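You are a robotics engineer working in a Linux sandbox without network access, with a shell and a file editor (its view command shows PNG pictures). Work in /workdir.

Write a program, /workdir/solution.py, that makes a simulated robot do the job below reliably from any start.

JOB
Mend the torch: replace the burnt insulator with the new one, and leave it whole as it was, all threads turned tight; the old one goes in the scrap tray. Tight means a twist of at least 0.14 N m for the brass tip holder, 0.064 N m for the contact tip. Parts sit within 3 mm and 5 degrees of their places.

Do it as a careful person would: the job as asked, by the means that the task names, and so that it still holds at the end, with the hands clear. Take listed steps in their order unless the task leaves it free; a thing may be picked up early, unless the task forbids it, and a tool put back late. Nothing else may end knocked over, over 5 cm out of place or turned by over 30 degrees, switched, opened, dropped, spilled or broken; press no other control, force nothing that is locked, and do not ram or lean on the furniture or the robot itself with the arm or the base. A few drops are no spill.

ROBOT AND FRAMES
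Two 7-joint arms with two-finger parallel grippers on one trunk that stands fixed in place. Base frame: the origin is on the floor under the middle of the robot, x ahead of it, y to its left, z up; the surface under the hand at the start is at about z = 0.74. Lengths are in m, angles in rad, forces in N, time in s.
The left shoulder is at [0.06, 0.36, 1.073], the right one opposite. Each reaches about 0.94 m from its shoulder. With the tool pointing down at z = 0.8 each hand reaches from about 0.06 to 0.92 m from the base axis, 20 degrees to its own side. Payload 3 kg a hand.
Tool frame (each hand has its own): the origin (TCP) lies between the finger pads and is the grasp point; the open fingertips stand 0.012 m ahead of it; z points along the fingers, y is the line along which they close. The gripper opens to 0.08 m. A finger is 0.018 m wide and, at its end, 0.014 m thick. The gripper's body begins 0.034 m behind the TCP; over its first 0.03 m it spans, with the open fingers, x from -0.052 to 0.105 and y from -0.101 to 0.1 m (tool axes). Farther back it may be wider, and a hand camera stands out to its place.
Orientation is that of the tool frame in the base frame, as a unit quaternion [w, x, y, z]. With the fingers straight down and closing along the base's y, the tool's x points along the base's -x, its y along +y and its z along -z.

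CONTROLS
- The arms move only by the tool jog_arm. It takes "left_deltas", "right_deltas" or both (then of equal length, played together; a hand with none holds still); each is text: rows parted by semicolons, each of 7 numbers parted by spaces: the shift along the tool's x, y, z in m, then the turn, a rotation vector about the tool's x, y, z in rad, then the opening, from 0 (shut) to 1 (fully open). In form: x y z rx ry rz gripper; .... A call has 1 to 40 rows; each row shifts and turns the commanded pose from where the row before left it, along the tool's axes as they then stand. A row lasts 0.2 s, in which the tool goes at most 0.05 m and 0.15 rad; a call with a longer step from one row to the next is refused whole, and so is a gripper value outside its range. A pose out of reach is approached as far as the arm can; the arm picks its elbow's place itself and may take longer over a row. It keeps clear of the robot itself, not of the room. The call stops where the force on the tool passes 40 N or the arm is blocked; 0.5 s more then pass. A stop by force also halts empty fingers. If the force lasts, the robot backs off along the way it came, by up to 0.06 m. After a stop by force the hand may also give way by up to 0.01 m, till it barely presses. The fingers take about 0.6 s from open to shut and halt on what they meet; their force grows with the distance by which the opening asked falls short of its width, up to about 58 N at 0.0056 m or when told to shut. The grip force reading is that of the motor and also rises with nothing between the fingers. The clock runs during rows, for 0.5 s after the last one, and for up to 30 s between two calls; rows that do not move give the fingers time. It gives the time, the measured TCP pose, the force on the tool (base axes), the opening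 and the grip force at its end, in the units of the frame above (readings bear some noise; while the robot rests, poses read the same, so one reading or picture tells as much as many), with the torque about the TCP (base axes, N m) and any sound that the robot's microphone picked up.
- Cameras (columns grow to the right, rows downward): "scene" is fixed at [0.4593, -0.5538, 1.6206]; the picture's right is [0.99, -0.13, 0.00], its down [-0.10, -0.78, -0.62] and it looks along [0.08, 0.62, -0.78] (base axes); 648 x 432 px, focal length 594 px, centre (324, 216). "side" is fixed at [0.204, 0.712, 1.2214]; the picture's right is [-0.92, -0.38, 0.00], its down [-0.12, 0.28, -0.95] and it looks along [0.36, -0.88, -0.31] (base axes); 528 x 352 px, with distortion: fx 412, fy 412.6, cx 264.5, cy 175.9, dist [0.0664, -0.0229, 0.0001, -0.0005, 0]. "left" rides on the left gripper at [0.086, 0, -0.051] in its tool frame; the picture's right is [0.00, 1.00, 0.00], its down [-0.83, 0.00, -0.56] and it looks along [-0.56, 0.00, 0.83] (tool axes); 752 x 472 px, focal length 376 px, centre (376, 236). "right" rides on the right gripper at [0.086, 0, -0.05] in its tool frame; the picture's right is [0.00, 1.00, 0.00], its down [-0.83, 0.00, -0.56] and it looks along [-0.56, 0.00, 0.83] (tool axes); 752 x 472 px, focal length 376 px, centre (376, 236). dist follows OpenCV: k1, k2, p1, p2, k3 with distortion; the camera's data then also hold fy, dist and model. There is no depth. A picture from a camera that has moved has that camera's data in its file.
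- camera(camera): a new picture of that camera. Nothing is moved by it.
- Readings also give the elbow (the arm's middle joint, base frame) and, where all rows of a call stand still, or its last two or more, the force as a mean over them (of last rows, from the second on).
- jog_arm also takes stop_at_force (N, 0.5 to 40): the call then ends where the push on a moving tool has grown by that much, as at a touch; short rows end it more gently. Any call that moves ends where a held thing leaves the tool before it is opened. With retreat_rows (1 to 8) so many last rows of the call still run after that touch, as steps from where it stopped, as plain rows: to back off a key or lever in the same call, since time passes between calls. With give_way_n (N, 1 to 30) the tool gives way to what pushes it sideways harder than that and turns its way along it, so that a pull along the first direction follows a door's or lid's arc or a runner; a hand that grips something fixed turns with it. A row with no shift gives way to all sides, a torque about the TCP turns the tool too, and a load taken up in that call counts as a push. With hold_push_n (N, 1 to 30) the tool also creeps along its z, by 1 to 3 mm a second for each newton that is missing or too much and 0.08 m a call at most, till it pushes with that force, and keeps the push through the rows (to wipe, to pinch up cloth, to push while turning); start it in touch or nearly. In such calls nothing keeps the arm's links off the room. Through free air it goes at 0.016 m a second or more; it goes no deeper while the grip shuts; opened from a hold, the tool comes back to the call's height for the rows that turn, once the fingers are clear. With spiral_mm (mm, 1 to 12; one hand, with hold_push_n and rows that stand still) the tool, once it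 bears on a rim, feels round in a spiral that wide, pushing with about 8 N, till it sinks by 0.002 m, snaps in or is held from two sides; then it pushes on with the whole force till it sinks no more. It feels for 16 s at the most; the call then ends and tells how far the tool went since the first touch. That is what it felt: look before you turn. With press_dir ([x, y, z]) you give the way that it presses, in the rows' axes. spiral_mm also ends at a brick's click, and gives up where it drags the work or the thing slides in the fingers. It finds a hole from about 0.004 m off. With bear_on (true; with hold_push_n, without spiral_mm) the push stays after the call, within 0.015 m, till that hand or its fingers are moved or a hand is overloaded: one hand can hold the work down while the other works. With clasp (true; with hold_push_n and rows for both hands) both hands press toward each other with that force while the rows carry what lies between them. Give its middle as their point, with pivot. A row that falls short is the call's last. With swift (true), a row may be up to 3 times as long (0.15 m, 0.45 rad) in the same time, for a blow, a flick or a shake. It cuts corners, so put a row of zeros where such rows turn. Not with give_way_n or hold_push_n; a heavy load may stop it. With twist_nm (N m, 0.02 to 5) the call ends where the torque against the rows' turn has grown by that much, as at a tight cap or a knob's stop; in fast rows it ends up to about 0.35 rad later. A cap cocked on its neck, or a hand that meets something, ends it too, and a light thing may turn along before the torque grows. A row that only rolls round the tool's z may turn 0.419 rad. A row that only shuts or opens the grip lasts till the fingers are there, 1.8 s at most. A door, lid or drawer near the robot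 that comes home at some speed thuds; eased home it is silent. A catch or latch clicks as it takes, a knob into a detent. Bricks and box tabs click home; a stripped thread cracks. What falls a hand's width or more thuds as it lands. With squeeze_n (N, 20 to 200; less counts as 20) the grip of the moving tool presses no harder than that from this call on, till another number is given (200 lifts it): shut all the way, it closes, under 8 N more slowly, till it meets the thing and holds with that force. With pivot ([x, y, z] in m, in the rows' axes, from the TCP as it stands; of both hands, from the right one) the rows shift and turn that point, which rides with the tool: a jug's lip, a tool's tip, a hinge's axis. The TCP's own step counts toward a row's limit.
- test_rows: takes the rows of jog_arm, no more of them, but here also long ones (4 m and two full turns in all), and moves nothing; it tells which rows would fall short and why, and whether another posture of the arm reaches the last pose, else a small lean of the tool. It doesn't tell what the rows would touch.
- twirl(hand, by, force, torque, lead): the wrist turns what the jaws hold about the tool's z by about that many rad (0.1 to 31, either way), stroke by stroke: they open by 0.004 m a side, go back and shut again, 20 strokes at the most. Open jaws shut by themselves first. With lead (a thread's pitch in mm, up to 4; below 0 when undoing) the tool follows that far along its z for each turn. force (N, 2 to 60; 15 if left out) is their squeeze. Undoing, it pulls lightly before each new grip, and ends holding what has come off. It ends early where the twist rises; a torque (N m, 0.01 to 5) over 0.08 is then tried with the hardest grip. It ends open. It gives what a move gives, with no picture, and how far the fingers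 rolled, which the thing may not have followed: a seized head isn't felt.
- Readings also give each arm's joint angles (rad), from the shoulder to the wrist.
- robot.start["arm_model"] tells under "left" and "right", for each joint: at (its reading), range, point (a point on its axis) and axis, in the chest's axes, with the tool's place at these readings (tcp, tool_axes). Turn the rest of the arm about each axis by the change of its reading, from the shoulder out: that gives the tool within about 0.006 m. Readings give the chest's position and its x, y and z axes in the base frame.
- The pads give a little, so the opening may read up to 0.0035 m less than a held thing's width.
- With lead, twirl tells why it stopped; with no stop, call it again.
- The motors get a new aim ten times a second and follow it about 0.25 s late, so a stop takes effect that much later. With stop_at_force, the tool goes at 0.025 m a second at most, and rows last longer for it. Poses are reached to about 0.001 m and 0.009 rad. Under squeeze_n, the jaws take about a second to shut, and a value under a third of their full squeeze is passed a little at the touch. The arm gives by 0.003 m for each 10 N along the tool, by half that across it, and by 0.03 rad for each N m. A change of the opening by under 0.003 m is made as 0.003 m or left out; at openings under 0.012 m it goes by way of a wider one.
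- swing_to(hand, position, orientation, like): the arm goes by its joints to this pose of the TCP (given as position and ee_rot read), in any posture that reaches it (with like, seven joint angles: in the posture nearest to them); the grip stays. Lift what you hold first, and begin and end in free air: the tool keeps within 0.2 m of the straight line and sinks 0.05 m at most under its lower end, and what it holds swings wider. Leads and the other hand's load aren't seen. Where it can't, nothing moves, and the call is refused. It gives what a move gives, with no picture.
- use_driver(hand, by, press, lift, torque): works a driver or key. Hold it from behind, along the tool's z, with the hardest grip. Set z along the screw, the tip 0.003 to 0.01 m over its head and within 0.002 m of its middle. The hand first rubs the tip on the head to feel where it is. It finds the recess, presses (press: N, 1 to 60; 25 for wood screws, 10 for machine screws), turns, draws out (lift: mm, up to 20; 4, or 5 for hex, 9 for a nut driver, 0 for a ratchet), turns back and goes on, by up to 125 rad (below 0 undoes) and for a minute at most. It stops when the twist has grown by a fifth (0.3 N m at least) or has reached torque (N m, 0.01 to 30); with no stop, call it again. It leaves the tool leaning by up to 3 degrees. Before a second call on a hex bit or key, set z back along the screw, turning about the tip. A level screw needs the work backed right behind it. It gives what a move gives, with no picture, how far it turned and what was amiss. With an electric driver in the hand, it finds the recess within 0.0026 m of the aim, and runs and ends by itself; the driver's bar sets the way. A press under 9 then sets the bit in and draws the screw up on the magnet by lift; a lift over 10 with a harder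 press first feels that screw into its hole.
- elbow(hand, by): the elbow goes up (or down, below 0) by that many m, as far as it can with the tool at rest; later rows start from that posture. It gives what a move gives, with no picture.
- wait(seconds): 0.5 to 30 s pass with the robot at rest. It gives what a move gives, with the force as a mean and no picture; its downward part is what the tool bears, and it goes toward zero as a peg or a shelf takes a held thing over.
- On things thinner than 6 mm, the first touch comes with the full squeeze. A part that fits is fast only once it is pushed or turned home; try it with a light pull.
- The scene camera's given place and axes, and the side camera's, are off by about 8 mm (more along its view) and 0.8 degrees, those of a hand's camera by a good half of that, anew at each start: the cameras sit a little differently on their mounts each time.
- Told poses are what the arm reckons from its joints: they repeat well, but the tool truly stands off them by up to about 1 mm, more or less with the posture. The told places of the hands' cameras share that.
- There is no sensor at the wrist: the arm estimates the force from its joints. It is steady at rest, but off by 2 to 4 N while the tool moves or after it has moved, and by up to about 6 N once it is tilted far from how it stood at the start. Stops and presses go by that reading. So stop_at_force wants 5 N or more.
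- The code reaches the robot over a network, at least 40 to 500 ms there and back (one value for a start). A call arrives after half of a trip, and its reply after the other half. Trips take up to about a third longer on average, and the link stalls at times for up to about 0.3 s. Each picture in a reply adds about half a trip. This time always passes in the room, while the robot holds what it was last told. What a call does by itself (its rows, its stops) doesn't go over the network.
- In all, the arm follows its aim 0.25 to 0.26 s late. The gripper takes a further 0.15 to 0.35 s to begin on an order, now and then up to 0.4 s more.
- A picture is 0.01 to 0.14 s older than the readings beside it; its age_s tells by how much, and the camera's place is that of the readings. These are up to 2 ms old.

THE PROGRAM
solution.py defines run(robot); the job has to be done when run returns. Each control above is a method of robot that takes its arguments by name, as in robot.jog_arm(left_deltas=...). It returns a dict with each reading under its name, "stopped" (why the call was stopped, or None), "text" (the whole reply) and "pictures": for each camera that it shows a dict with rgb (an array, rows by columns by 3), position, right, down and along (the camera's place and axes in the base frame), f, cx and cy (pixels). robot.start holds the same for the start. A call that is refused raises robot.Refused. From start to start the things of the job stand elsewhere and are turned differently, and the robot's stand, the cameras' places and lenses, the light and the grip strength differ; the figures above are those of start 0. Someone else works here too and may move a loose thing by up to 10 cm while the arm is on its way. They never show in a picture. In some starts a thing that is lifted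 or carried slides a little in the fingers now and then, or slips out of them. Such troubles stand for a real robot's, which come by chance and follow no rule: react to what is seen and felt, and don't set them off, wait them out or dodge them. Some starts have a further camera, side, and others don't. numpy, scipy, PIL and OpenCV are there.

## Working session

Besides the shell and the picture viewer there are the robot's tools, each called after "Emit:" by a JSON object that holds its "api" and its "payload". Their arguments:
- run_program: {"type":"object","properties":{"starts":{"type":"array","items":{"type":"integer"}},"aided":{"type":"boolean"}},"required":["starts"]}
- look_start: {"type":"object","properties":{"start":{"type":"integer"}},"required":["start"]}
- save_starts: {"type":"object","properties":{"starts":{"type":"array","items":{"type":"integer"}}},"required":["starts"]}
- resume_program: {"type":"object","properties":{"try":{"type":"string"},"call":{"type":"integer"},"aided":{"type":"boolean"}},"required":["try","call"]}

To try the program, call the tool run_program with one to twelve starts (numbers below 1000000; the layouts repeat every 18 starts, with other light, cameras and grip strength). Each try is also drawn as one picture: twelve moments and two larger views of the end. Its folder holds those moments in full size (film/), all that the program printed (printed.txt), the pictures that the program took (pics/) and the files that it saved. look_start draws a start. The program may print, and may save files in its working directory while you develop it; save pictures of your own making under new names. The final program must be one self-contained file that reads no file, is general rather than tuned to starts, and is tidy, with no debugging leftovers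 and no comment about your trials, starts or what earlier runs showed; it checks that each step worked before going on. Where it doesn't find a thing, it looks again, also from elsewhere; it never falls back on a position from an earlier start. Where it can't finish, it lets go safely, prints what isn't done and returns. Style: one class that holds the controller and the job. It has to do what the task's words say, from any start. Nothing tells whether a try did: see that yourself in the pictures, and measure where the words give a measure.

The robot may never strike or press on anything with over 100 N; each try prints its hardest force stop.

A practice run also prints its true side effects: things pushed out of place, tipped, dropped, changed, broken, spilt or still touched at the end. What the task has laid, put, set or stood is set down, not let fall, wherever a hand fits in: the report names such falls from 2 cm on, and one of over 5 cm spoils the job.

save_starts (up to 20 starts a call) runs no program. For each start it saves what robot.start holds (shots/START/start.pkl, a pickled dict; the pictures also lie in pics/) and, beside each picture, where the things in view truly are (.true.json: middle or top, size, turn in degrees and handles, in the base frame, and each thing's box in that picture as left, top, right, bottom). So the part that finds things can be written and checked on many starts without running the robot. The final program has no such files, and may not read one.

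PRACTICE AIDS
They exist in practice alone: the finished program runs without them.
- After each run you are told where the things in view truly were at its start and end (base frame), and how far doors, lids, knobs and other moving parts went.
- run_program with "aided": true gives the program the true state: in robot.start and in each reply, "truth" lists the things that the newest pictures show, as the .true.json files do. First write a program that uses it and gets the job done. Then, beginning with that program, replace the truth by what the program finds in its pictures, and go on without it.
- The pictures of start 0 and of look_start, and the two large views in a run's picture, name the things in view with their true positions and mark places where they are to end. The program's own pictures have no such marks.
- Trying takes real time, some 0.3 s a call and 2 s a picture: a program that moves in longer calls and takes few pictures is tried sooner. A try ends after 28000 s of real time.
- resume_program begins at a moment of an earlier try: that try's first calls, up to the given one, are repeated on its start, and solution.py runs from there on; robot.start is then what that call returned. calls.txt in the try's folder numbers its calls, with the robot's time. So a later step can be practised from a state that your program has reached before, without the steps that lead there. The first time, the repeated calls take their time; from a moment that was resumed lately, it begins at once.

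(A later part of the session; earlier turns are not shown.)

```bash
cd /workdir; cat runs/020_start10/notes.txt | cut -c1-260 | head -150
```

```text
[28] adjust (array([ 0.0024, -0.0005,  0.0156,  0.0027,  0.0018,  0.0073,  0.6384, -0.3715,  1.5694]), array([853.,  96.,   0.,   0.])) cpu 2.2
[28] adjust (array([ 0.0035,  0.0001,  0.0154,  0.0044, -0.0019,  0.0071,  0.6383, -0.3713,  1.5685,  0.639 , -0.151 ,  0.6395, -0.1514, -0.0061]), array([482.,  55., 363.,  83.])) cpu 4.6
  [36 t=67] run/run/take_off/go ['heard: pop'] 
DROP 38 gas nozzle [ 0.5735 -0.1939  0.994 ]
  [39 t=75] set_down/carry/travel/go [] the held thing left the tool
[50] feel gas nozzle () -3.2 cpu 0.0
[67] match gas nozzle near [ 0.578  -0.22    0.7692] -> [ 0.5853 -0.2388  0.7538] [ 0.2746 -0.9615  0.004 ] up False like 0.56 cpu 4.4
[67] plan_grasp namespace(hand='right', pose=array([ 0.5837, -0.2331,  0.7601,  1.849 , -0.45  ]), gap=np.float64(0.039), width=np.float64(0.0268), plain=np.float64(0.0), merit=np.float64(-0.0023041327092769804)) cpu 4.7
  [77 t=157] set_down/carry/travel/go ['heard: thud'] stopped in row 4 (right hand): the held thing left the tool; the commanded pose is now the measured one
[88] feel gas nozzle () -2.4 cpu 0.0
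[103] match gas nozzle near [ 0.516  -0.102   0.7692] -> [ 0.5036 -0.0989  0.7522] [-0.9961  0.0456 -0.0756] up False like 0.47 cpu 4.8
[103] plan_grasp namespace(hand='right', pose=array([ 0.4958, -0.0985,  0.7571,  3.0959,  0.75  ]), gap=np.float64(0.039), width=np.float64(0.0268), plain=np.float64(0.0), merit=np.float64(-0.0023419624798746283)) cpu 4.5
[122] match gas nozzle near [ 0.4081 -0.0318  0.7761] -> [ 0.4081 -0.0363  0.7745] [0. 0. 1.] up True like 0.70 cpu 4.8
[122] plan_grasp namespace(hand='right', pose=array([ 0.4081, -0.0363,  0.78  ,  1.5   ,  0.    ]), gap=np.float64(0.039), width=np.float64(0.0268), plain=np.float64(1.0), merit=np.float64(0.0052457475374116345)) cpu 1.3
[131] slip_on 1.1 cpu 0.0
  [162 t=348] take_off/take/lower/go [] stopped in row 13 (right hand): the force on the tool changed by as much as was asked; the commanded pose now 
DROP 170 tip holder [ 0.6139 -0.3238  0.7995]
  [171 t=363] set_down/carry/travel/go [] the held thing left the tool
[182] feel tip holder () -4.2 cpu 0.0
[199] match tip holder near [ 0.594  -0.458   0.7648] -> [ 0.5945 -0.4598  0.7496] [ 0.7818  0.6191 -0.0748] up False like 0.49 cpu 3.6
[199] plan_grasp namespace(hand='right', pose=array([ 0.5757, -0.4747,  0.7584,  0.6698,  0.    ]), gap=np.float64(0.031), width=np.float64(0.019), plain=np.float64(0.0), merit=np.float64(-0.013099377222536632)) cpu 4.1
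  [210 t=444] set_aside/set_down/lower/go [] stopped in row 14 (right hand): the force on the tool changed by as much as was asked; the commanded pose now 
  [211 t=446] set_aside/set_down/lower/go [] stopped in row 2 (right hand): the force on the tool changed by as much as was asked; the commanded pose now l
[220] match tip holder near [ 0.5045 -0.0966  0.755 ] -> [ 0.5005 -0.0909  0.7488] [ 0.2658  0.9604 -0.0835] up False like 0.46 cpu 3.4
[220] plan_grasp namespace(hand='right', pose=array([ 0.4975, -0.1015,  0.7558,  1.3007,  0.6   ]), gap=np.float64(0.031), width=np.float64(0.019), plain=np.float64(0.0), merit=np.float64(-0.007204098726474277)) cpu 4.1
  [227 t=483] set_aside/set_down/lower/go [] stopped in row 14 (right hand): the force on the tool changed by as much as was asked; the commanded pose now 
[237] match tip holder near [ 0.5041 -0.0961  0.7664] -> [ 0.515  -0.0738  0.749 ] [ 0.4522  0.8881 -0.0828] up False like 0.48 cpu 3.6
[237] plan_grasp namespace(hand='right', pose=array([ 0.5238, -0.0564,  0.7557,  1.0998,  0.45  ]), gap=np.float64(0.024), width=np.float64(0.0124), plain=np.float64(0.0), merit=np.float64(-0.007344404414194909)) cpu 4.5
[253] match tip holder near [ 0.4884 -0.0799  0.7671] -> [ 0.4907 -0.0516  0.7486] [ 0.1973  0.9779 -0.0689] up False like 0.46 cpu 3.9
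[253] plan_grasp namespace(hand='right', pose=array([ 0.4949, -0.0308,  0.7551,  1.3717,  0.3   ]), gap=np.float64(0.024), width=np.float64(0.0124), plain=np.float64(0.0), merit=np.float64(-0.008366246235875636)) cpu 4.3
  [262 t=560] set_aside/set_down/lower/go [] stopped in row 14 (right hand): the force on the tool changed by as much as was asked; the commanded pose now 
[272] match tip holder near [ 0.4881 -0.0803  0.7665] -> [ 0.4914 -0.0556  0.7487] [ 0.1564  0.9854 -0.0676] up False like 0.47 cpu 3.9
[272] plan_grasp namespace(hand='right', pose=array([ 0.4947, -0.0346,  0.7552,  1.4134,  0.3   ]), gap=np.float64(0.024), width=np.float64(0.0124), plain=np.float64(0.0), merit=np.float64(-0.007996924358708829)) cpu 4.8
[289] match tip holder near [ 0.4879 -0.08    0.7665] -> [ 0.491  -0.0559  0.7488] [ 0.1535  0.9857 -0.0697] up False like 0.45 cpu 3.6
[289] plan_grasp namespace(hand='right', pose=array([ 0.4942, -0.0349,  0.7553,  1.4163,  0.3   ]), gap=np.float64(0.024), width=np.float64(0.0124), plain=np.float64(0.0), merit=np.float64(-0.008021006653900943)) cpu 3.9
  [298 t=638] set_aside/set_down/lower/go [] stopped in row 14 (right hand): the force on the tool changed by as much as was asked; the commanded pose now 
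  [299 t=639] set_aside/set_down/lower/go [] stopped in row 2 (right hand): the force on the tool changed by as much as was asked; the commanded pose now l
[308] match tip holder near [ 0.4882 -0.08    0.7665] -> [ 0.4929 -0.0555  0.7488] [ 0.1542  0.9855 -0.0711] up False like 0.46 cpu 3.1
[308] plan_grasp namespace(hand='right', pose=array([ 0.4962, -0.0346,  0.7553,  1.4156,  0.3   ]), gap=np.float64(0.024), width=np.float64(0.0124), plain=np.float64(0.0), merit=np.float64(-0.00803770747055574)) cpu 2.3
[328] match tip holder near [ 0.4879 -0.0803  0.7665] -> [ 0.4909 -0.0557  0.7488] [ 0.1353  0.9884 -0.0684] up False like 0.46 cpu 3.9
[328] plan_grasp namespace(hand='right', pose=array([ 0.4938, -0.0347,  0.7553,  1.4348,  0.3   ]), gap=np.float64(0.024), width=np.float64(0.0124), plain=np.float64(0.0), merit=np.float64(-0.008010149365841483)) cpu 4.4
[345] match tip holder near [ 0.4878 -0.0802  0.7665] -> [ 0.4943 -0.0562  0.749 ] [ 0.1263  0.9898 -0.0667] up False like 0.44 cpu 3.8
[345] plan_grasp namespace(hand='right', pose=array([ 0.4964, -0.0393,  0.7547,  1.4439,  0.3   ]), gap=np.float64(0.024), width=np.float64(0.0124), plain=np.float64(0.0), merit=np.float64(-0.007538210444910723)) cpu 4.5
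  [353 t=754] set_aside/set_down/lower/go [] stopped in row 14 (right hand): the force on the tool changed by as much as was asked; the commanded pose now 
[363] match tip holder near [ 0.4881 -0.0803  0.7665] -> [ 0.4934 -0.0547  0.749 ] [ 0.1732  0.9818 -0.0785] up False like 0.46 cpu 3.2
[363] plan_grasp namespace(hand='right', pose=array([ 0.4971, -0.0338,  0.7553,  1.3962,  0.3   ]), gap=np.float64(0.024), width=np.float64(0.0124), plain=np.float64(0.0), merit=np.float64(-0.00813196982182153)) cpu 3.5
[380] match tip holder near [ 0.4883 -0.0793  0.7664] -> [ 0.4904 -0.0545  0.7487] [ 0.1399  0.9875 -0.0727] up False like 0.46 cpu 4.1
[380] plan_grasp namespace(hand='right', pose=array([ 0.4933, -0.0335,  0.7551,  1.4301,  0.3   ]), gap=np.float64(0.024), width=np.float64(0.0124), plain=np.float64(0.0), merit=np.float64(-0.008059899411768908)) cpu 4.6
  [389 t=830] set_aside/set_down/lower/go [] stopped in row 14 (right hand): the force on the tool changed by as much as was asked; the commanded pose now 
[399] match tip holder near [ 0.4883 -0.0795  0.7665] -> [ 0.4949 -0.0546  0.7487] [ 0.1631  0.9838 -0.075 ] up False like 0.45 cpu 3.7
[399] plan_grasp namespace(hand='right', pose=array([ 0.4983, -0.0337,  0.7551,  1.4065,  0.3   ]), gap=np.float64(0.024), width=np.float64(0.0124), plain=np.float64(0.0), merit=np.float64(-0.008086369994737259)) cpu 4.5
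[416] match tip holder near [ 0.4884 -0.0802  0.7664] -> [ 0.4953 -0.0539  0.7486] [ 0.1413  0.987  -0.0771] up False like 0.46 cpu 3.9
[416] plan_grasp namespace(hand='right', pose=array([ 0.4956, -0.0519,  0.7553,  1.4286,  0.3   ]), gap=np.float64(0.029), width=np.float64(0.0168), plain=np.float64(0.0), merit=np.float64(-0.008474486998221108)) cpu 4.7
  [425 t=908] set_aside/set_down/lower/go [] stopped in row 14 (right hand): the force on the tool changed by as much as was asked; the commanded pose now 
[435] match tip holder near [ 0.4885 -0.0802  0.7652] -> [ 0.494  -0.059   0.7488] [ 0.26    0.9629 -0.0728] up False like 0.47 cpu 3.4
[435] plan_grasp namespace(hand='right', pose=array([ 0.4996, -0.0385,  0.7552,  1.307 ,  0.3   ]), gap=np.float64(0.024), width=np.float64(0.0124), plain=np.float64(0.0), merit=np.float64(-0.008087318399872461)) cpu 4.6
[454] match tip holder near [ 0.4877 -0.0802  0.7665] -> [ 0.4919 -0.055   0.7489] [ 0.1666  0.9831 -0.0754] up False like 0.45 cpu 4.2
[454] plan_grasp namespace(hand='right', pose=array([ 0.4955, -0.0341,  0.7552,  1.4029,  0.3   ]), gap=np.float64(0.024), width=np.float64(0.0124), plain=np.float64(0.0), merit=np.float64(-0.008093394824232058)) cpu 4.7
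[471] match tip holder near [ 0.4882 -0.0793  0.7664] -> [ 0.4915 -0.0552  0.7487] [ 0.1281  0.9888 -0.0761] up False like 0.45 cpu 3.0
[471] plan_grasp namespace(hand='right', pose=array([ 0.4942, -0.0342,  0.7551,  1.442 ,  0.3   ]), gap=np.float64(0.024), width=np.float64(0.0124), plain=np.float64(0.0), merit=np.float64(-0.008104066238851453)) cpu 3.6
[488] match tip holder near [ 0.4879 -0.0783  0.7664] -> [ 0.4919 -0.0517  0.7488] [ 0.1442  0.9874 -0.0652] up False like 0.46 cpu 3.6
[488] plan_grasp namespace(hand='right', pose=array([ 0.4943, -0.0354,  0.7561,  1.4258,  0.45  ]), gap=np.float64(0.024), width=np.float64(0.0124), plain=np.float64(0.0), merit=np.float64(-0.008199055315562663)) cpu 4.0
[505] match tip holder near [ 0.4879 -0.0784  0.7671] -> [ 0.4845 -0.0686  0.7605] [-0.2069  0.4774  0.8539] up False like 0.29 cpu 4.3
[520] match tip holder near [ 0.49   -0.068   0.7648] -> [ 0.4926 -0.0494  0.7491] [ 0.1439  0.9869 -0.0727] up False like 0.45 cpu 4.1
[520] plan_grasp namespace(hand='right', pose=array([ 0.495 , -0.0325,  0.7546,  1.426 ,  0.3   ]), gap=np.float64(0.024), width=np.float64(0.0124), plain=np.float64(0.0), merit=np.float64(-0.008072944872010187)) cpu 4.5
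  [524 t=1121] pick_up/take/lower/go [] stopped in row 9 (right hand): the force on the tool changed by as much as was asked; the commanded pose now l
[539] match tip holder near [ 0.4081 -0.0161  0.7665] -> [0.4068 0.0111 0.7486] [-0.0521  0.996  -0.073 ] up False like 0.46 cpu 3.8
[539] plan_grasp namespace(hand='right', pose=array([0.4058, 0.0301, 0.7558, 1.6231, 0.75  ]), gap=np.float64(0.024), width=np.float64(0.0124), plain=np.float64(0.0), merit=np.float64(-0.006180599339855704)) cpu 4.0
[555] match tip holder near [0.4079 0.0159 0.7666] -> [0.4086 0.0117 0.7655] [0. 0. 1.] up True like 0.48 cpu 2.9
[555] plan_grasp namespace(hand='right', pose=array([0.4086, 0.0117, 0.7615, 1.6   , 0.    ]), gap=np.float64(0.031), width=np.float64(0.019), plain=np.float64(1.0), merit=np.float64(0.005147752486277036)) cpu 1.4
  [564 t=1209] set_down/slip_on/lower/go [] stopped in row 13 (right hand): the force on the tool changed by as much as was asked; the commanded pose now 
[565] slip_on 1.9 cpu 0.0
DROP 581 diffuser [ 0.6213 -0.2951  0.7928]
  [582 t=1239] set_down/carry/travel/go [] the held thing left the tool
[593] feel diffuser () -2.4 cpu 0.0
[608] match diffuser near [ 0.54   -0.286   0.7565] -> [ 0.5425 -0.2858  0.749 ] [0. 0. 1.] up True like 0.74 cpu 2.8
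[608] plan_grasp namespace(hand='right', pose=array([ 0.5425, -0.2858,  0.755 ,  0.9   ,  0.    ]), gap=np.float64(0.033), width=np.float64(0.0208), plain=np.float64(1.0), merit=np.float64(0.005244706359818528)) cpu 2.0
[617] slip_on 0.7 cpu 0.0
  [636 t=1343] set_aside/set_down/lower/go [] stopped in row 8 (right hand): the force on the tool changed by as much as was asked; the commanded pose now l
  [637 t=1344] set_aside/set_down/lower/go [] stopped in row 3 (right hand): the force on the tool changed by as much as was asked; the commanded pose now l
[658] feel burnt insulator () -2.9 cpu 0.0
[673] match burnt insulator near [ 0.54  -0.018  0.757] -> [ 0.5362 -0.0227  0.7684] [-0.2382 -0.8919 -0.3845] up False like 0.38 cpu 3.3
[673] plan_grasp namespace(hand='right', pose=array([ 0.5325, -0.0363,  0.7688,  1.3099, -0.6   ]), gap=np.float64(0.033), width=np.float64(0.0206), plain=np.float64(0.0), merit=np.float64(-0.010341173992899019)) cpu 2.0
[684] match burnt insulator near [ 0.5362 -0.0227  0.7684] -> [ 0.5626 -0.0073  0.7831] [ 0.8396 -0.2521  0.4811] up False like 0.33 cpu 2.8
[698] match burnt insulator near [ 0.52  -0.012  0.757] -> [ 0.5331 -0.0245  0.7744] [-0.2473 -0.8954 -0.3703] up False like 0.35 cpu 3.4
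[698] plan_grasp namespace(hand='left', pose=array([ 0.53  , -0.0356,  0.7764, -1.8403,  0.9   ]), gap=np.float64(0.039), width=np.float64(0.027), plain=np.float64(0.0), merit=np.float64(-0.012609441240945337)) cpu 2.3
[705] adjust (array([-0.0027,  0.0013,  0.004 ,  0.0083,  0.0014,  0.0026,  0.6383, -0.3713,  1.5685,  0.639 , -0.151 ,  0.6395, -0.1514, -0.0061]), array([286.,  20., 162.,   6.])) cpu 1.9
[717] match burnt insulator near [ 0.5331 -0.0245  0.7744] -> [ 0.5091 -0.0071  0.7548] [-0.2437 -0.7875 -0.5661] up False like 0.35 cpu 3.4
[731] match burnt insulator near [ 0.54  -0.018  0.757] -> [ 0.5391 -0.0231  0.7665] [-0.2559 -0.9446 -0.2057] up False like 0.45 cpu 3.0
[731] plan_grasp namespace(hand='right', pose=array([ 0.5357, -0.0359,  0.7704,  1.3062, -0.3   ]), gap=np.float64(0.033), width=np.float64(0.0206), plain=np.float64(0.0), merit=np.float64(-0.010825555979100553)) cpu 1.9
[742] match burnt insulator near [ 0.5391 -0.0231  0.7665] -> [ 0.5276 -0.0204  0.7596] [-0.261  -0.965  -0.0244] up False like 0.48 cpu 3.0
[742] plan_grasp namespace(hand='right', pose=array([ 0.5246, -0.0315,  0.7665,  1.3066,  0.    ]), gap=np.float64(0.033), width=np.float64(0.0206), plain=np.float64(0.0), merit=np.float64(-0.011267470799437587)) cpu 2.0
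[755] match burnt insulator near [ 0.5276 -0.0204  0.7596] -> [0.5364 0.0043 0.7693] [ 0.7451 -0.2045 -0.6348] up False like 0.40 cpu 2.8
[773] match burnt insulator near [0.5364 0.0043 0.7693] -> [ 0.5307 -0.0213  0.7656] [-0.2591 -0.9658 -0.0088] up False like 0.41 cpu 2.7
[773] plan_grasp namespace(hand='right', pose=array([ 0.5272, -0.0343,  0.7713,  1.3087, -0.6   ]), gap=np.float64(0.033), width=np.float64(0.0206), plain=np.float64(0.0), merit=np.float64(-0.008360854683000036)) cpu 1.5
[785] match burnt insulator near [ 0.5307 -0.0213  0.7656] -> [ 0.5223 -0.019   0.7544] [-0.2596 -0.9655 -0.0192] up False like 0.47 cpu 2.4
[785] plan_grasp namespace(hand='right', pose=array([ 0.5188, -0.0319,  0.7595,  1.3081, -0.3   ]), gap=np.float64(0.033), width=np.float64(0.0206), plain=np.float64(0.0), merit=np.float64(-0.012575257829380668)) cpu 1.5
[798] match burnt insulator near [ 0.5223 -0.019   0.7544] -> [ 0.5224 -0.0166  0.7529] [-0.2524 -0.9671 -0.0325] up False like 0.38 cpu 2.5
[798] plan_grasp namespace(hand='left', pose=array([ 0.5179, -0.0336,  0.7555, -1.8261,  0.6   ]), gap=np.float64(0.033), width=np.float64(0.0206), plain=np.float64(0.0), merit=np.float64(-0.014797990970244302)) cpu 1.5
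[812] match burnt insulator near [ 0.5224 -0.0166  0.7529] -> [ 0.5484 -0.0054  0.7657] [0.267  0.9559 0.1225] up False like 0.40 cpu 2.8
[812] plan_grasp namespace(hand='right', pose=array([0.5522, 0.0083, 0.772 , 1.2984, 0.75  ]), gap=np.float64(0.033), width=np.float64(0.0206), plain=np.float64(0.0), merit=np.float64(-0.0065588764393651475)) cpu 1.0
[824] match burnt insulator near [ 0.5484 -0.0054  0.7657] -> [ 0.5371 -0.0244  0.7697] [-0.2398 -0.8542 -0.4613] up False like 0.33 cpu 1.8
[839] match burnt insulator near [ 0.55  -0.02   0.757] -> [ 0.5392 -0.0223  0.7655] [-0.2373 -0.8917 -0.3855] up False like 0.49 cpu 3.2
[839] plan_grasp namespace(hand='right', pose=array([ 0.5364, -0.0329,  0.77  ,  1.3107,  0.    ]), gap=np.float64(0.033), width=np.float64(0.0206), plain=np.float64(0.0), merit=np.float64(-0.019752273777572008)) cpu 2.1
[850] match burnt insulator near [ 0.5392 -0.0223  0.7655] -> [ 0.5306 -0.0141  0.761 ] [-0.2316 -0.8975  0.3752] up False like 0.35 cpu 3.3
[864] match burnt insulator near [ 0.53  -0.016  0.757] -> [0.5502 0.0017 0.7672] [-0.6779  0.1813 -0.7124] up False like 0.46 cpu 2.9
[882] match burnt insulator near [0.5502 0.0017 0.7672] -> [0.5263 0.0214 0.7829] [-0.7379  0.2048  0.6431] up False like 0.37 cpu 3.3
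[882] plan_grasp namespace(hand='right', pose=array([ 0.5259,  0.0215,  0.7902, -0.2707,  0.    ]), gap=np.float64(0.039), width=np.float64(0.027), plain=np.float64(0.0), merit=np.float64(0.0008916208478964294)) cpu 1.9
[894] match burnt insulator near [0.5263 0.0214 0.7829] -> [0.5101 0.0088 0.7779] [ 0.2231  0.8378 -0.4983] up False like 0.32 cpu 1.8
[908] match burnt insulator near [ 0.524 -0.014  0.757] -> [ 0.5395 -0.0036  0.7718] [0.2549 0.9415 0.2205] up False like 0.42 cpu 2.2
[908] plan_grasp namespace(hand='right', pose=array([0.5427, 0.0083, 0.7802, 1.3064, 0.45  ]), gap=np.float64(0.033), width=np.float64(0.0206), plain=np.float64(0.0), merit=np.float64(-0.0060976065119474065)) cpu 1.2
[920] match burnt insulator near [ 0.5395 -0.0036  0.7718] -> [0.5118 0.0159 0.7682] [ 0.9144 -0.2407 -0.3254] up False like 0.35 cpu 2.7
[937] match burnt insulator near [0.5118 0.0159 0.7682] -> [0.5099 0.0202 0.7558] [ 0.9502 -0.2506  0.1852] up False like 0.35 cpu 3.2
[951] match burnt insulator near [ 0.548 -0.02   0.757] -> [ 0.5408 -0.0242  0.7688] [-0.2404 -0.8901 -0.3872] up False like 0.41 cpu 3.1
[951] plan_grasp namespace(hand='right', pose=array([ 0.5371, -0.0378,  0.7693,  1.307 , -0.6   ]), gap=np.float64(0.033), width=np.float64(0.0206), plain=np.float64(0.0), merit=np.float64(-0.018374756055398567)) cpu 2.1
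[966] match burnt insulator near [ 0.5408 -0.0242  0.7688] -> [ 0.5643 -0.0032  0.7692] [-0.9155  0.2427 -0.321 ] up False like 0.33 cpu 2.4
[981] match burnt insulator near [ 0.548 -0.02   0.757] -> [ 0.5428 -0.0253  0.7702] [-0.2463 -0.8902 -0.3833] up False like 0.38 cpu 2.1
[981] plan_grasp namespace(hand='right', pose=array([ 0.5394, -0.0377,  0.7729,  1.3008, -0.3   ]), gap=np.float64(0.033), width=np.float64(0.0206), plain=np.float64(0.0), merit=np.float64(-0.01705805506390835)) cpu 1.1
[992] match burnt insulator near [ 0.5428 -0.0253  0.7702] -> [ 0.5701 -0.0064  0.7705] [-0.7516  0.1959 -0.6299] up False like 0.32 cpu 3.2
[1007] match burnt insulator near [ 0.55  -0.02   0.757] -> [ 0.5453 -0.0047  0.772 ] [0.2528 0.9464 0.2011] up False like 0.42 cpu 2.0
[1007] plan_grasp namespace(hand='left', pose=array([ 0.5485,  0.0072,  0.7802, -1.8318, -0.45  ]), gap=np.float64(0.033), width=np.float64(0.0206), plain=np.float64(0.0), merit=np.float64(-0.006828611035284964)) cpu 1.1
[1020] match burnt insulator near [ 0.5453 -0.0047  0.772 ] -> [0.5671 0.0012 0.755 ] [-0.7879  0.2285 -0.5718] up False like 0.37 cpu 2.2
calls 1024 time 2191.7 cpu 362
calls axis [ 0.639 -0.151] torch [ 0.6395 -0.1514 -0.0061] rack [ 0.6383 -0.3713  1.5685] mount {'left': array([-0.0027,  0.0013,  0.004 ,  0.0083,  0.0014,  0.0026]), 'right': array([ 0.0035,  0.0001,  0.0154,  0.0044, -0.0019,  0.0071])} tray [0.5526 0.0444 
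```

```bash
cd /workdir; python3 lg.py 20.10 612 645 burnt ring | cut -c1-300; grep -v "^ \|^DROP" runs/020_start10/printed.txt | head -20
```

```text
612 jog_ recover/pick_up/take/shut               t1302 r p[ 542.7 -285.4  754.1] y0.90 F[-2.8 -2.9  1.1] g19.9/45 |steel [ 640 -150  861] y-90 t0 |burnt [ 640 -150  855] y-90 t0 
613 jog_ recover/pick_up/go                      t1303 r p[ 542.5 -285.7  775.8] y0.90 F[ 0.5 -0.9  1.7] g19.9/45 |steel [ 640 -150  861] y-90 t0 |gas d [ 543 -285  771] y-112 t0 d[-1.2  0.  -0.3] |burnt [ 640 -150  855] y-90 t0 
614 jog_ park/set_down/carry/travel/go           t1304 r p[ 542.5 -285.5  795.8] y0.90 F[ 0.2 -1.4  1.7] g19.9/45 |steel [ 640 -150  861] y-90 t0 |gas d [ 543 -285  791] y-112 t0 d[-1.1 -0.1 -0.3] |burnt [ 640 -150  855] y-90 t0 
615 jog_ park/set_down/carry/travel/go           t1306 r p[ 639.  -316.   795.8] y0.90 F[-0.3 -2.6  1.4] g19.9/45 |steel [ 640 -150  861] y-90 t0 |gas d [ 639 -316  791] y-112 t0 d[-0.4 -0.  -0.3] |burnt [ 640 -150  855] y-90 t0 
616 jog_ park/set_down/carry/travel/go           t1307 r p[ 639.  -315.7  790.2] y0.90 F[-2.7 -1.9  1.5] g19.9/45 |steel [ 640 -150  861] y-90 t0 |gas d [ 639 -315  785] y-113 t0 d[-0.9  0.4  0.1] |burnt [ 640 -150  855] y-90 t0 
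617 jog_ park/set_down/slip_on/lower/go          t1310 r p[ 638.8 -315.8  765.8] y0.90 F[-1.4 -0.3  6.1] g19.9/45 |steel [ 640 -150  861] y-90 t0 |gas d [ 639 -315  761] y-113 t0 d[-1.1  0.3 -0.3] |burnt [ 640 -150  855] y-90 t0 
618 jog_ park/set_down/let_go/go                 t1311 r p[ 638.8 -315.8  765.8] y0.90 F[-1.4 -0.3  6.2] g19.9/45 |steel [ 640 -150  861] y-90 t0 |gas d [ 639 -315  761] y-113 t0 d[-1.1  0.3 -0.3] |burnt [ 640 -150  855] y-90 t0 
619 jog_ park/set_down/let_go/set_gap            t1312 r p[ 638.7 -315.9  765.8] y0.90 F[ 0.2 -0.6  1.3] g29.8/0 |steel [ 640 -150  861] y-90 t0 |burnt [ 640 -150  855] y-90 t0 
620 jog_ park/set_down/go                        t1314 r p[ 638.5 -316.3  793.5] y0.90 F[-0.4 -3.5  1.6] g29.8/0 |steel [ 640 -150  861] y-90 t0 |burnt [ 640 -150  855] y-90 t0 
621 jog_ take_off/hover/go                       t1316 r p[ 638.2 -316.   964.4] y0.90 F[-1.8 -2.   0.4] g29.8/0 |steel [ 640 -150  861] y-90 t0 |burnt [ 640 -150  855] y-90 t0 
622 jog_ take_off/hover/travel/go                t1317 r p[ 639.1 -150.3  964.2] y1.44 F[-0.5 -1.5  0.6] g29.8/0 |steel [ 640 -150  861] y-90 t0 |burnt [ 640 -150  855] y-90 t0 
623 jog_ take_off/hover/go                       t1319 r p[ 638.7 -151.1  911.8] y1.44 F[-1.3 -1.7  0.5] g29.8/0 |steel [ 640 -150  861] y-90 t0 |burnt [ 640 -150  855] y-90 t0 
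624 jog_ take_off/hover/go                       t1320 r p[ 638.7 -150.8  911.9] y1.44 F[-1.4 -1.7  0.5] g29.8/0 |steel [ 640 -150  861] y-90 t0 |burnt [ 640 -150  855] y-90 t0 
625 jog_ take_off/hover/set_gap                  t1321 r p[ 638.7 -150.8  911.3] y1.44 F[-1.1 -0.8  2. ] g39.9/0 |steel [ 640 -150  861] y-90 t0 |burnt [ 640 -150  855] y-90 t0 
626 jog_ take_off/take/lower/go                  t1324 r p[ 639.  -150.9  867.2] y1.44 F[ 1.3 -0.5  2.5] g39.9/0 |steel [ 640 -150  861] y-90 t0 |burnt [ 640 -150  855] y-90 t0 
627 jog_ take_off/take/shut                      t1325 r p[ 639.1 -151.   867.3] y1.44 F[ 1.6 -0.5  2.3] g26.5/45 |steel [ 639 -150  862] y-90 t1 |burnt [ 640 -150  855] y-92 t0 
628 jog_ _run_code/take_off/go                   t1328 r p[ 639.2 -151.   893.7] y1.44 F[-0.6 -1.3 -0.3] g26.5/45 |steel [ 640 -150  888] y-90 t1 d[-1.2 -0.7 -0. ] |burnt [ 640 -150  881] y-92 t0 
629 jog_ _run_code/take_off/go                   t1329 r p[ 638.9 -151.2  921.4] y1.44 F[ 0.5 -2.8  1.4] g26.5/46 |steel [ 639 -150  916] y-90 t1 d[-1.3  0.  -0.3] |burnt [ 639 -150  909] y-92 t0 
630 jog_ park/set_aside/set_down/carry/travel/go t1332 r p[ 638.8 -151.3  927.3] y1.44 F[-1.3 -1.8  1.4] g26.5/45 |steel [ 639 -150  922] y-90 t1 d[-1.4 -0.  -0.4] |burnt [ 639 -150  915] y-92 t0 
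631 jog_ park/set_aside/set_down/carry/travel/go t1334 r p[ 551.6 -207.6  927.6] y1.44 F[ 1.  -2.7  0.4] g26.5/45 |steel [ 552 -207  922] y-90 t1 d[-0.7 -0.3 -0.1] |burnt [ 552 -207  915] y-92 t0 
632 jog_ park/set_aside/set_down/carry/travel/go t1335 r p[ 551.9 -208.3  777.9] y1.44 F[-0.2 -0.7  2. ] g26.5/45 |steel [ 552 -207  772] y-90 t1 d[-1.4  0.1  0.2] |burnt [ 552 -207  765] y-92 t0 
633 jog_ park/set_aside/set_down/carry/travel/go t1337 r p[ 551.7 -207.5  888.3] y1.44 F[-2.8 -2.4 -0.6] g26.5/44 |steel [ 552 -207  882] y-90 t1 d[-0.6 -0.2  0.6] |burnt [ 552 -207  876] y-92 t0 
634 jog_ park/set_aside/set_down/carry/travel/go t1339 r p[519.3 -96.8 887.8] y1.30 F[-1.1 -4.5  1.9] g26.5/45 |steel [520 -95 882] y-98 t18 d[-0.2 -0.2  0.4] |burnt [521 -93 876] y-100 t17 
635 jog_ park/set_aside/set_down/carry/travel/go t1340 r p[520.  -96.9 777.2] y1.30 F[-0.6 -3.6  2.4] g26.5/45 |steel [521 -94 772] y-98 t18 d[-1.5 -0.2  0.2] |burnt [521 -92 765] y-99 t17 
636 jog_ park/set_aside/set_down/lower/go        t1343 r p[519.3 -97.3 765.3] y1.30 F[-1.3 -1.4  2.8] g26.5/45 |steel [520 -95 760] y-98 t18 d[-0.8 -0.   0.1] |burnt [520 -93 754] y-99 t17 STOP
637 jog_ park/set_aside/set_down/lower/go        t1344 r p[519.2 -97.3 765.3] y1.30 F[-0.6 -1.9  2.7] g26.5/45 |steel [520 -95 760] y-98 t18 d[-0.8 -0.1  0.1] |burnt [520 -93 754] y-99 t17 STOP
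638 jog_ park/set_aside/set_down/let_go/go       t1345 r p[519.3 -97.3 765.3] y1.30 F[-0.8 -1.8  2.6] g26.5/45 |steel [520 -95 760] y-98 t18 d[-0.8 -0.   0.1] |burnt [520 -93 754] y-99 t17 
639 jog_ park/set_aside/set_down/let_go/set_gap  t1346 r p[519.3 -97.3 765.3] y1.30 F[-0.5 -1.7  2.1] g36.3/0 |steel [520 -92 756] y-98 t0 |burnt [520 -92 750] y-100 t0 
640 jog_ park/set_aside/set_down/go              t1347 r p[519.7 -97.3 783.5] y1.30 F[-0.1 -2.8  0.1] g36.3/0 |steel [520 -92 756] y-98 t0 |burnt [520 -92 750] y-100 t0 
641 jog_ take_off/hover/go                       t1349 r p[519.6 -97.  966. ] y1.30 F[-0.6 -2.5  0.7] g36.3/0 |steel [520 -92 756] y-98 t0 |burnt [520 -92 750] y-100 t0 
642 jog_ take_off/hover/travel/go                t1351 r p[ 638.6 -150.8  966.1] y1.45 F[-1.3 -1.1  2. ] g36.3/0 |steel [520 -92 756] y-98 t0 |burnt [520 -92 750] y-100 t0 
643 swin take_off/hover/travel                   t1352 r p[ 638.9 -151.3  965.6] y1.45 F[-0.2 -2.6  0.3] g36.3/0 |steel [520 -92 756] y-98 t0 |burnt [520 -92 750] y-100 t0 
644 jog_ take_off/hover/go                       t1354 r p[ 638.9 -151.2  912.9] y1.45 F[-2.8 -0.7  3.3] g36.3/0 |steel [520 -92 756] y-98 t0 |burnt [520 -92 750] y-100 t0 
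645 jog_ take_off/hover/go                       t1355 r p[ 639.  -150.9  913.2] y1.45 F[-2.8 -0.6  3.2] g36.3/0 |steel [520 -92 756] y-98 t0 |burnt [520 -92 750] y-100 t0 
Mishap: the gas nozzle slipped out of the fingers
Mishap: the gas nozzle slipped out of the fingers
Mishap: the tip holder slipped out of the fingers
Mishap: the tip holder could not be picked up
Mishap: the tip holder could not be picked up
Mishap: the diffuser slipped out of the fingers
Mishap: the burnt insulator could not be gripped on the torch
Mishap: the burnt insulator lies where no hand can take it
Mishap: the burnt insulator lies where no hand can take it
Mishap: the burnt insulator lies where no hand can take it
Mishap: the burnt insulator lies where no hand can take it
Stopped: the burnt insulator could not be brought to its place. Not done: scrap the burnt insulator, fit the new insulator, put the nozzle ring back, put the diffuser back, put the tip holder back, put the gas nozzle back.
calls 1024 time 2191.7 cpu 362
```

```bash
cd /workdir; python3 lg.py 20.10 565 612 | cut -c1-130
```

```text
565 jog_ park/set_down/slip_on/lower/go          t1210 r p[ 638.1 -370.7  774.7] y0.81 F[-1.9 -1.2  4.7] g17.6/45 |brass [ 639 -37
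566 jog_ park/set_down/let_go/go                 t1211 r p[ 638.1 -370.8  774.7] y0.81 F[-1.1 -1.7  1.8] g17.6/45 |brass [ 639 -37
567 jog_ park/set_down/let_go/set_gap            t1212 r p[ 638.2 -370.9  774.8] y0.80 F[-0.4 -1.   1.6] g27.5/0 
568 jog_ park/set_down/go                        t1214 r p[ 637.5 -370.4  827.9] y0.80 F[-0.2 -0.3  0.1] g27.5/0 
569 jog_ take_off/hover/go                       t1216 r p[ 638.1 -370.7  965.9] y0.80 F[-0.3 -1.2  1.9] g27.5/0 
570 jog_ take_off/hover/travel/go                t1218 r p[ 638.7 -150.8  965.7] y1.45 F[ 0.7 -1.2  1.1] g27.5/0 
571 swin take_off/hover/travel                   t1219 r p[ 638.7 -151.   965.9] y1.44 F[-0.7  0.6  2.2] g27.5/0 
572 jog_ take_off/hover/go                       t1221 r p[ 638.6 -151.5  913.1] y1.44 F[-1.4 -1.   3.9] g27.5/0 
573 jog_ take_off/hover/go                       t1222 r p[ 638.6 -151.3  913.5] y1.44 F[-1.4 -0.9  3.4] g27.5/0 
574 jog_ take_off/hover/set_gap                  t1223 r p[ 638.6 -151.3  913.5] y1.44 F[-1.4 -1.   3.5] g32.5/0 
575 jog_ take_off/take/lower/go                  t1226 r p[ 639.4 -151.4  880.1] y1.44 F[-0.7 -0.2  1.6] g32.5/0 
576 jog_ take_off/take/shut                      t1227 r p[ 639.4 -151.3  880.1] y1.44 F[-0.8 -0.2  1.5] g19.9/45 
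577 jog_ _run_code/take_off/go                   t1229 r p[ 639.  -151.5  906.2] y1.44 F[-0.6 -0.7  0.1] g19.9/45 
578 jog_ _run_code/take_off/go                   t1230 r p[ 638.8 -151.3  924.8] y1.44 F[-1.7 -0.1  2. ] g19.9/45 
579 jog_ park/set_down/carry/travel/go           t1232 r p[ 639.  -151.4  932.1] y1.44 F[ 0.1 -0.8  1.5] g19.9/45 
580 jog_ park/set_down/carry/travel/go           t1233 r p[ 551.7 -208.2  932.1] y1.45 F[-2.  -0.4  2.8] g19.9/45 
581 jog_ park/set_down/carry/travel/go           t1235 r p[ 551.7 -207.8  792.2] y1.44 F[-1.9 -1.1  2.1] g19.9/46 
582 jog_ park/set_down/carry/travel/go           t1239 r p[ 621.3 -295.1  792.8] y0.93 F[0.1 0.4 0.2] g0.0/35 STOP
583 wait park/set_down/carry/travel/go           t1242 r p[ 621.3 -295.1  792.8] y0.93 F[0.2 0.3 0.1] g0.0/35 
584 jog_ _run_code/back_off/set_gap              t1243 r p[ 621.3 -295.1  792.8] y0.93 F[0.2 0.3 0.2] g8.0/0 
585 jog_ _run_code/back_off/go                   t1245 r p[ 620.8 -294.9  822.8] y0.93 F[-1.9 -1.3  2. ] g8.0/0 
586 jog_ recover/feel/hover/go                   t1246 r p[ 621.2 -294.6  965.7] y0.93 F[ 0.7 -1.8  0.3] g8.0/0 
587 jog_ recover/feel/hover/travel/go            t1248 r p[ 638.9 -150.2  965.5] y1.44 F[ 0.5 -1.9  1.6] g8.0/0 
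588 swin recover/feel/hover/travel               t1249 r p[ 638.7 -150.8  965.7] y1.44 F[-0.1 -3.4  1.5] g8.0/0 
589 jog_ recover/feel/hover/go                   t1250 r p[ 638.6 -150.9  955.5] y1.44 F[-0.2 -0.5  1. ] g8.0/0 
590 jog_ recover/feel/hover/go                   t1251 r p[ 638.6 -150.8  955.1] y1.44 F[-0.9 -0.2  0.6] g8.0/0 
591 jog_ recover/feel/hover/set_gap              t1252 r p[ 638.6 -150.8  955.1] y1.44 F[-0.9 -0.2  0.7] g17.0/0 
592 jog_ recover/feel/lower/go                   t1259 r p[ 638.8 -151.4  892.6] y1.44 F[ 0.8 -1.5  2.6] g17.0/0 
593 jog_ recover/feel/go                         t1261 r p[ 639.6 -151.   956.5] y1.44 F[ 0.1 -1.8  1.5] g17.0/0 
594 jog_ pick_up/locate/leads/overviews/travel/go t1265 r p[ 449.6    0.7 1151. ] y-0.00 F[-0.7 -0.2  0.7] g17.0/0 
595 jog_ recover/pick_up/locate/leads/overviews/set_gap t1266 r p[ 450.     0.4 1150.9] y-0.00 F[-1.1 -1.4  0.5] g80.0/0 
596 came recover/pick_up/locate/leads/overviews  
597 jog_ pick_up/locate/leads/overviews/travel/go t1269 r p[ 679.8   39.9 1101. ] y-0.60 F[ 0.8 -2.   2.3] g80.0/0 
598 came recover/pick_up/locate/leads/overviews  
599 jog_ pick_up/locate/leads/overviews/travel/go t1274 r p[ 699.6 -249.7 1100.9] y1.60 F[-0.7 -0.8  1.5] g80.0/0 
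600 came recover/pick_up/locate/leads/overviews  
601 jog_ pick_up/locate/leads/overviews/travel/go t1276 r p[ 619.6 -199.2 1100.8] y2.60 F[ 0.3 -3.3  3.2] g80.0/0 
602 came recover/pick_up/locate/leads/overviews  
603 jog_ pick_up/locate/leads/overviews/travel/go t1282 r p[ 500.2 -400.  1149.8] y-0.00 F[-0.9 -1.3  1.3] g80.0/0 
604 came recover/pick_up/locate/leads/overviews  
605 jog_ recover/pick_up/locate/travel/go        t1286 r p[ 539.5 -282.6  836.9] y-1.50 F[-0.9 -1.3  1.1] g80.0/0 
606 came recover/pick_up/locate                  
607 jog_ recover/pick_up/locate/look/travel/go   t1290 r p[ 536.2 -286.8  837.5] y0.30 F[-0.7 -1.1  0.5] g80.0/0 
608 came recover/pick_up/locate                  
609 jog_ recover/pick_up/travel/go               t1296 r p[ 542.2 -286.   786.9] y0.90 F[-2.3 -1.5  2.6] g80.0/0 
610 jog_ recover/pick_up/set_gap                 t1298 r p[ 542.2 -285.8  787. ] y0.90 F[-2.1 -1.3  2.3] g32.5/0 
611 jog_ recover/pick_up/take/lower/go           t1300 r p[ 542.7 -285.4  754.1] y0.90 F[-2.7 -2.9  1. ] g32.5/0 
612 jog_ recover/pick_up/take/shut               t1302 r p[ 542.7 -285.4  754.1] y0.90 F[-2.8 -2.9  1.1] g19.9/45 
```

```bash
cd /workdir; grep -v "stopped in row" runs/020_start11/notes.txt | sed 's/np.float64//g; s/namespace//; s/array//g' | cut -c1-200 | head -70; grep -v "^ \|^DROP" runs/020_start11/printed.txt | head
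```

```text
[28] adjust (([-0.0002,  0.0015,  0.0127, -0.0001,  0.0157,  0.0001,  0.741 , -0.4191,  1.5718]), ([710.,  72.,   0.,   0.])) cpu 2.6
[28] adjust (([ 0.001 ,  0.0014,  0.0117, -0.0013,  0.012 , -0.001 ,  0.7409, -0.419 ,  1.5718,  0.7398, -0.1986,  0.7415, -0.1988,  0.0002]), ([470.,  51., 378., 107.])) cpu 3.6
  [36 t=72] run/run/take_off/go ['heard: pop'] 
[43] slip_on 1.4 cpu 0.0
[83] slip_on 0.3 cpu 0.0
[104] feel diffuser () 2.0 cpu 0.0
[120] slip_on 3.7 cpu 0.0
DROP 135 nozzle ring [ 0.6641 -0.2721  0.7898]
  [136 t=269] set_down/carry/travel/go [] the held thing left the tool
[147] feel nozzle ring () -2.7 cpu 0.0
[164] match nozzle ring near [ 0.66   -0.27    0.7548] -> [ 0.6628 -0.2738  0.7413] [-0.013   0.0091  0.9999] up False like 0.66 cpu 2.6
[164] plan_grasp (hand='right', pose=([ 0.6629, -0.2737,  0.7533,  0.9   ,  0.    ]), gap=(0.04), width=(0.0276), plain=(0.0), merit=(0.0007010297681333006)) cpu 0.9
[179] match nozzle ring near [ 0.5046 -0.0479  0.7457] -> [ 0.5042 -0.0483  0.7418] [0.0201 0.0013 0.9998] up False like 0.59 cpu 2.7
[179] plan_grasp (hand='right', pose=([ 0.5041, -0.0484,  0.7538,  1.4   ,  0.    ]), gap=(0.04), width=(0.0276), plain=(0.0), merit=(0.0007248362626590529)) cpu 0.9
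[194] match nozzle ring near [ 0.5042 -0.0483  0.7458] -> [ 0.5041 -0.0479  0.7419] [ 0.0247 -0.0242  0.9994] up False like 0.57 cpu 3.1
[194] plan_grasp (hand='right', pose=([ 0.5042, -0.0481,  0.7539,  2.3   ,  0.    ]), gap=(0.04), width=(0.0276), plain=(0.0), merit=(0.00035767759822673446)) cpu 1.0
[209] match nozzle ring near [ 0.5042 -0.0473  0.746 ] -> [ 0.5039 -0.0472  0.7419] [ 0.0108 -0.0134  0.9999] up False like 0.58 cpu 2.8
[209] plan_grasp (hand='right', pose=([ 0.5039, -0.0473,  0.7539,  1.4   ,  0.    ]), gap=(0.04), width=(0.0276), plain=(0.0), merit=(0.0007034314959515177)) cpu 1.0
[224] match nozzle ring near [ 0.5033 -0.0471  0.7457] -> [ 0.5032 -0.0468  0.7418] [ 0.0332 -0.0395  0.9987] up False like 0.62 cpu 2.8
[224] plan_grasp (hand='right', pose=([ 0.5033, -0.047 ,  0.7538,  2.2   ,  0.    ]), gap=(0.04), width=(0.0276), plain=(0.0), merit=(0.0001636593851848814)) cpu 1.0
[239] match nozzle ring near [ 0.5036 -0.0478  0.7462] -> [ 0.5033 -0.0473  0.7423] [ 0.021  -0.0247  0.9995] up False like 0.59 cpu 3.2
[239] plan_grasp (hand='right', pose=([ 0.5034, -0.0474,  0.7543,  2.2   ,  0.    ]), gap=(0.04), width=(0.0276), plain=(0.0), merit=(0.0004030524899404711)) cpu 0.8
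[254] match nozzle ring near [ 0.5029 -0.0472  0.7459] -> [ 0.5018 -0.0489  0.7455] [0. 0. 1.] up True like 0.48 cpu 2.8
[254] plan_grasp (hand='right', pose=([ 0.5018, -0.0489,  0.7538,  1.4   ,  0.    ]), gap=(0.04), width=(0.0276), plain=(1.0), merit=(0.005352568113738298)) cpu 0.8
[266] slip_on -0.1 cpu 0.0
DROP 282 burnt insulator [0.6493 0.0494 0.8153]
  [283 t=583] scrap/carry/travel/go [] the held thing left the tool
[294] feel burnt insulator () -2.4 cpu 0.0
[309] match burnt insulator near [0.648 0.04  0.757] -> [0.6485 0.0426 0.75  ] [0. 0. 1.] up True like 0.60 cpu 3.2
[309] plan_grasp (hand='right', pose=([0.6485, 0.0426, 0.7565, 0.9   , 0.    ]), gap=(0.039), width=(0.027), plain=(1.0), merit=(0.002947524007113796)) cpu 1.8
[329] match new insulator near [0.812 0.054 0.75 ] -> [0.8108 0.0537 0.7462] [ 0.0077 -0.0113  0.9999] up False like 0.51 cpu 1.7
[329] plan_grasp (hand='right', pose=([0.8071, 0.0529, 0.7555, 3.4   , 0.6   ]), gap=(0.039), width=(0.027), plain=(0.0), merit=(-0.004454734465377858)) cpu 1.7
[348] match new insulator near [ 0.5037 -0.0474  0.7502] -> [ 0.5039 -0.0471  0.7475] [-0.0176  0.0102  0.9998] up False like 0.59 cpu 3.0
[348] plan_grasp (hand='right', pose=([ 0.5041, -0.047 ,  0.755 ,  1.4   ,  0.    ]), gap=(0.039), width=(0.027), plain=(0.0), merit=(0.0005103036742515775)) cpu 2.5
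[363] match new insulator near [ 0.5047 -0.0481  0.7503] -> [ 0.5044 -0.048   0.7475] [-0.014   0.0043  0.9999] up False like 0.57 cpu 2.8
[363] plan_grasp (hand='right', pose=([ 0.5045, -0.0479,  0.755 ,  1.4   ,  0.    ]), gap=(0.039), width=(0.027), plain=(0.0), merit=(0.0006436948398227888)) cpu 2.4
[378] match new insulator near [ 0.504  -0.0473  0.7502] -> [ 0.504  -0.0472  0.7476] [-0.0138  0.0083  0.9999] up False like 0.55 cpu 3.1
[378] plan_grasp (hand='right', pose=([ 0.5042, -0.0471,  0.7551,  1.4   ,  0.    ]), gap=(0.039), width=(0.027), plain=(0.0), merit=(0.0005992544675772248)) cpu 3.1
[393] match new insulator near [ 0.504  -0.0474  0.7502] -> [ 0.5039 -0.047   0.7476] [-0.0095  0.0077  0.9999] up False like 0.58 cpu 3.2
[393] plan_grasp (hand='right', pose=([ 0.504 , -0.047 ,  0.7551,  1.4   ,  0.    ]), gap=(0.039), width=(0.027), plain=(0.0), merit=(0.0006797322707535096)) cpu 2.4
[408] match new insulator near [ 0.5033 -0.0472  0.7502] -> [ 0.5033 -0.0472  0.7475] [-0.0113  0.0016  0.9999] up False like 0.58 cpu 2.5
[408] plan_grasp (hand='right', pose=([ 0.5035, -0.0472,  0.755 ,  1.4   ,  0.    ]), gap=(0.039), width=(0.027), plain=(0.0), merit=(0.0007242570796161252)) cpu 2.2
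[423] match new insulator near [ 0.5041 -0.0479  0.7502] -> [ 0.5039 -0.0476  0.7477] [-0.0057  0.0071  1.    ] up False like 0.55 cpu 3.2
[423] plan_grasp (hand='right', pose=([ 0.504 , -0.0475,  0.7552,  1.4   ,  0.    ]), gap=(0.039), width=(0.027), plain=(0.0), merit=(0.000752187222638102)) cpu 2.7
[441] match new insulator near [ 0.504  -0.0472  0.7501] -> [ 0.5041 -0.0476  0.7473] [-0.013   0.0016  0.9999] up False like 0.48 cpu 3.3
[441] plan_grasp (hand='right', pose=([ 0.5043, -0.0476,  0.7548,  1.4   ,  0.    ]), gap=(0.039), width=(0.027), plain=(0.0), merit=(0.0006956503152941709)) cpu 2.9
[456] match new insulator near [ 0.5042 -0.0477  0.7502] -> [ 0.5043 -0.0476  0.7475] [-0.0119  0.0029  0.9999] up False like 0.56 cpu 2.9
[456] plan_grasp (hand='right', pose=([ 0.5045, -0.0476,  0.755 ,  1.4   ,  0.    ]), gap=(0.039), width=(0.027), plain=(0.0), merit=(0.0006981320829614049)) cpu 2.5
[471] match new insulator near [ 0.5036 -0.0479  0.7502] -> [ 0.5039 -0.0479  0.7473] [-0.0063  0.0025  1.    ] up False like 0.53 cpu 3.0
[471] plan_grasp (hand='right', pose=([ 0.504 , -0.0479,  0.7548,  1.4   ,  0.    ]), gap=(0.039), width=(0.027), plain=(0.0), merit=(0.0007974556944463328)) cpu 2.5
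[486] match new insulator near [ 0.5036 -0.0471  0.7501] -> [ 0.504  -0.0472  0.7474] [-0.0075  0.0027  1.    ] up False like 0.59 cpu 3.2
[486] plan_grasp (hand='right', pose=([ 0.5041, -0.0472,  0.7549,  1.4   ,  0.    ]), gap=(0.039), width=(0.027), plain=(0.0), merit=(0.0007745981314547287)) cpu 2.8
[501] match new insulator near [ 0.5039 -0.0476  0.7501] -> [ 0.5038 -0.0474  0.7472] [-0.0094  0.0045  0.9999] up False like 0.55 cpu 2.9
[501] plan_grasp (hand='right', pose=([ 0.5039, -0.0474,  0.7547,  1.4   ,  0.    ]), gap=(0.039), width=(0.027), plain=(0.0), merit=(0.0007205367302204049)) cpu 2.6
[516] match new insulator near [ 0.5037 -0.0478  0.7501] -> [ 0.5037 -0.0479  0.7475] [-0.0095  0.0006  1.    ] up False like 0.55 cpu 3.4
[516] plan_grasp (hand='right', pose=([ 0.5038, -0.0478,  0.755 ,  1.4   ,  0.    ]), gap=(0.039), width=(0.027), plain=(0.0), merit=(0.000767192000100541)) cpu 3.1
[531] match new insulator near [ 0.5035 -0.0481  0.7501] -> [ 0.5034 -0.0478  0.7473] [-0.0044  0.0008  1.    ] up False like 0.54 cpu 3.0
[531] plan_grasp (hand='right', pose=([ 0.5034, -0.0477,  0.7548,  1.4   ,  0.    ]), gap=(0.039), width=(0.027), plain=(0.0), merit=(0.0008528502371226458)) cpu 2.0
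[549] match new insulator near [ 0.5037 -0.048   0.7501] -> [ 0.5035 -0.0482  0.7472] [-0.0044 -0.0007  1.    ] up False like 0.56 cpu 3.0
[549] plan_grasp (hand='right', pose=([ 0.5035, -0.0482,  0.7547,  1.4   ,  0.    ]), gap=(0.039), width=(0.027), plain=(0.0), merit=(0.0008703668667271423)) cpu 2.5
[564] match new insulator near [ 0.5037 -0.0479  0.7501] -> [ 0.504  -0.0475  0.7472] [-0.017   0.0137  0.9998] up False like 0.57 cpu 3.4
[564] plan_grasp (hand='right', pose=([ 0.5042, -0.0475,  0.7547,  1.4   ,  0.    ]), gap=(0.039), width=(0.027), plain=(0.0), merit=(0.0004775754560548398)) cpu 3.2
[579] match new insulator near [ 0.504  -0.0477  0.7503] -> [ 0.504  -0.048   0.7473] [-0.0108  0.0136  0.9998] up False like 0.55 cpu 3.3
[579] plan_grasp (hand='right', pose=([ 0.5041, -0.048 ,  0.7548,  1.4   ,  0.    ]), gap=(0.039), width=(0.027), plain=(0.0), merit=(0.0005845356658946994)) cpu 3.0
[594] match new insulator near [ 0.504  -0.0484  0.7502] -> [ 0.5043 -0.0485  0.7473] [-0.0182  0.0082  0.9998] up False like 0.51 cpu 3.2
[594] plan_grasp (hand='right', pose=([ 0.5045, -0.0485,  0.7548,  1.4   ,  0.    ]), gap=(0.039), width=(0.027), plain=(0.0), merit=(0.0005254298846594872)) cpu 3.2
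[609] match new insulator near [ 0.504  -0.0479  0.7503] -> [ 0.504  -0.0479  0.7472] [-0.0039 -0.005   1.    ] up False like 0.54 cpu 2.7
[609] plan_grasp (hand='right', pose=([ 0.504 , -0.0479,  0.7547,  1.4   ,  0.    ]), gap=(0.039), width=(0.027), plain=(0.0), merit=(0.0008732130063679091)) cpu 2.9
[624] match new insulator near [ 0.5029 -0.0476  0.7501] -> [ 0.5035 -0.0476  0.7474] [-0.0026  0.0034  1.    ] up False like 0.48 cpu 3.3
[624] plan_grasp (hand='right', pose=([ 0.5035, -0.0476,  0.7549,  1.4   ,  0.    ]), gap=(0.039), width=(0.027), plain=(0.0), merit=(0.0008500631861192379)) cpu 2.4
Mishap: the diffuser could not be gripped on the torch
Mishap: the nozzle ring slipped out of the fingers
Mishap: the burnt insulator slipped out of the fingers
Mishap: the new insulator could not be picked up
Mishap: the new insulator could not be picked up
Mishap: the new insulator could not be picked up
Mishap: the new insulator could not be picked up
Mishap: the new insulator could not be picked up
Stopped: the new insulator could not be brought to its place. Not done: fit the new insulator, put the nozzle ring back, put the diffuser back, put the tip holder back, put the gas nozzle back.
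calls 866 time 1872.7 cpu 272
```

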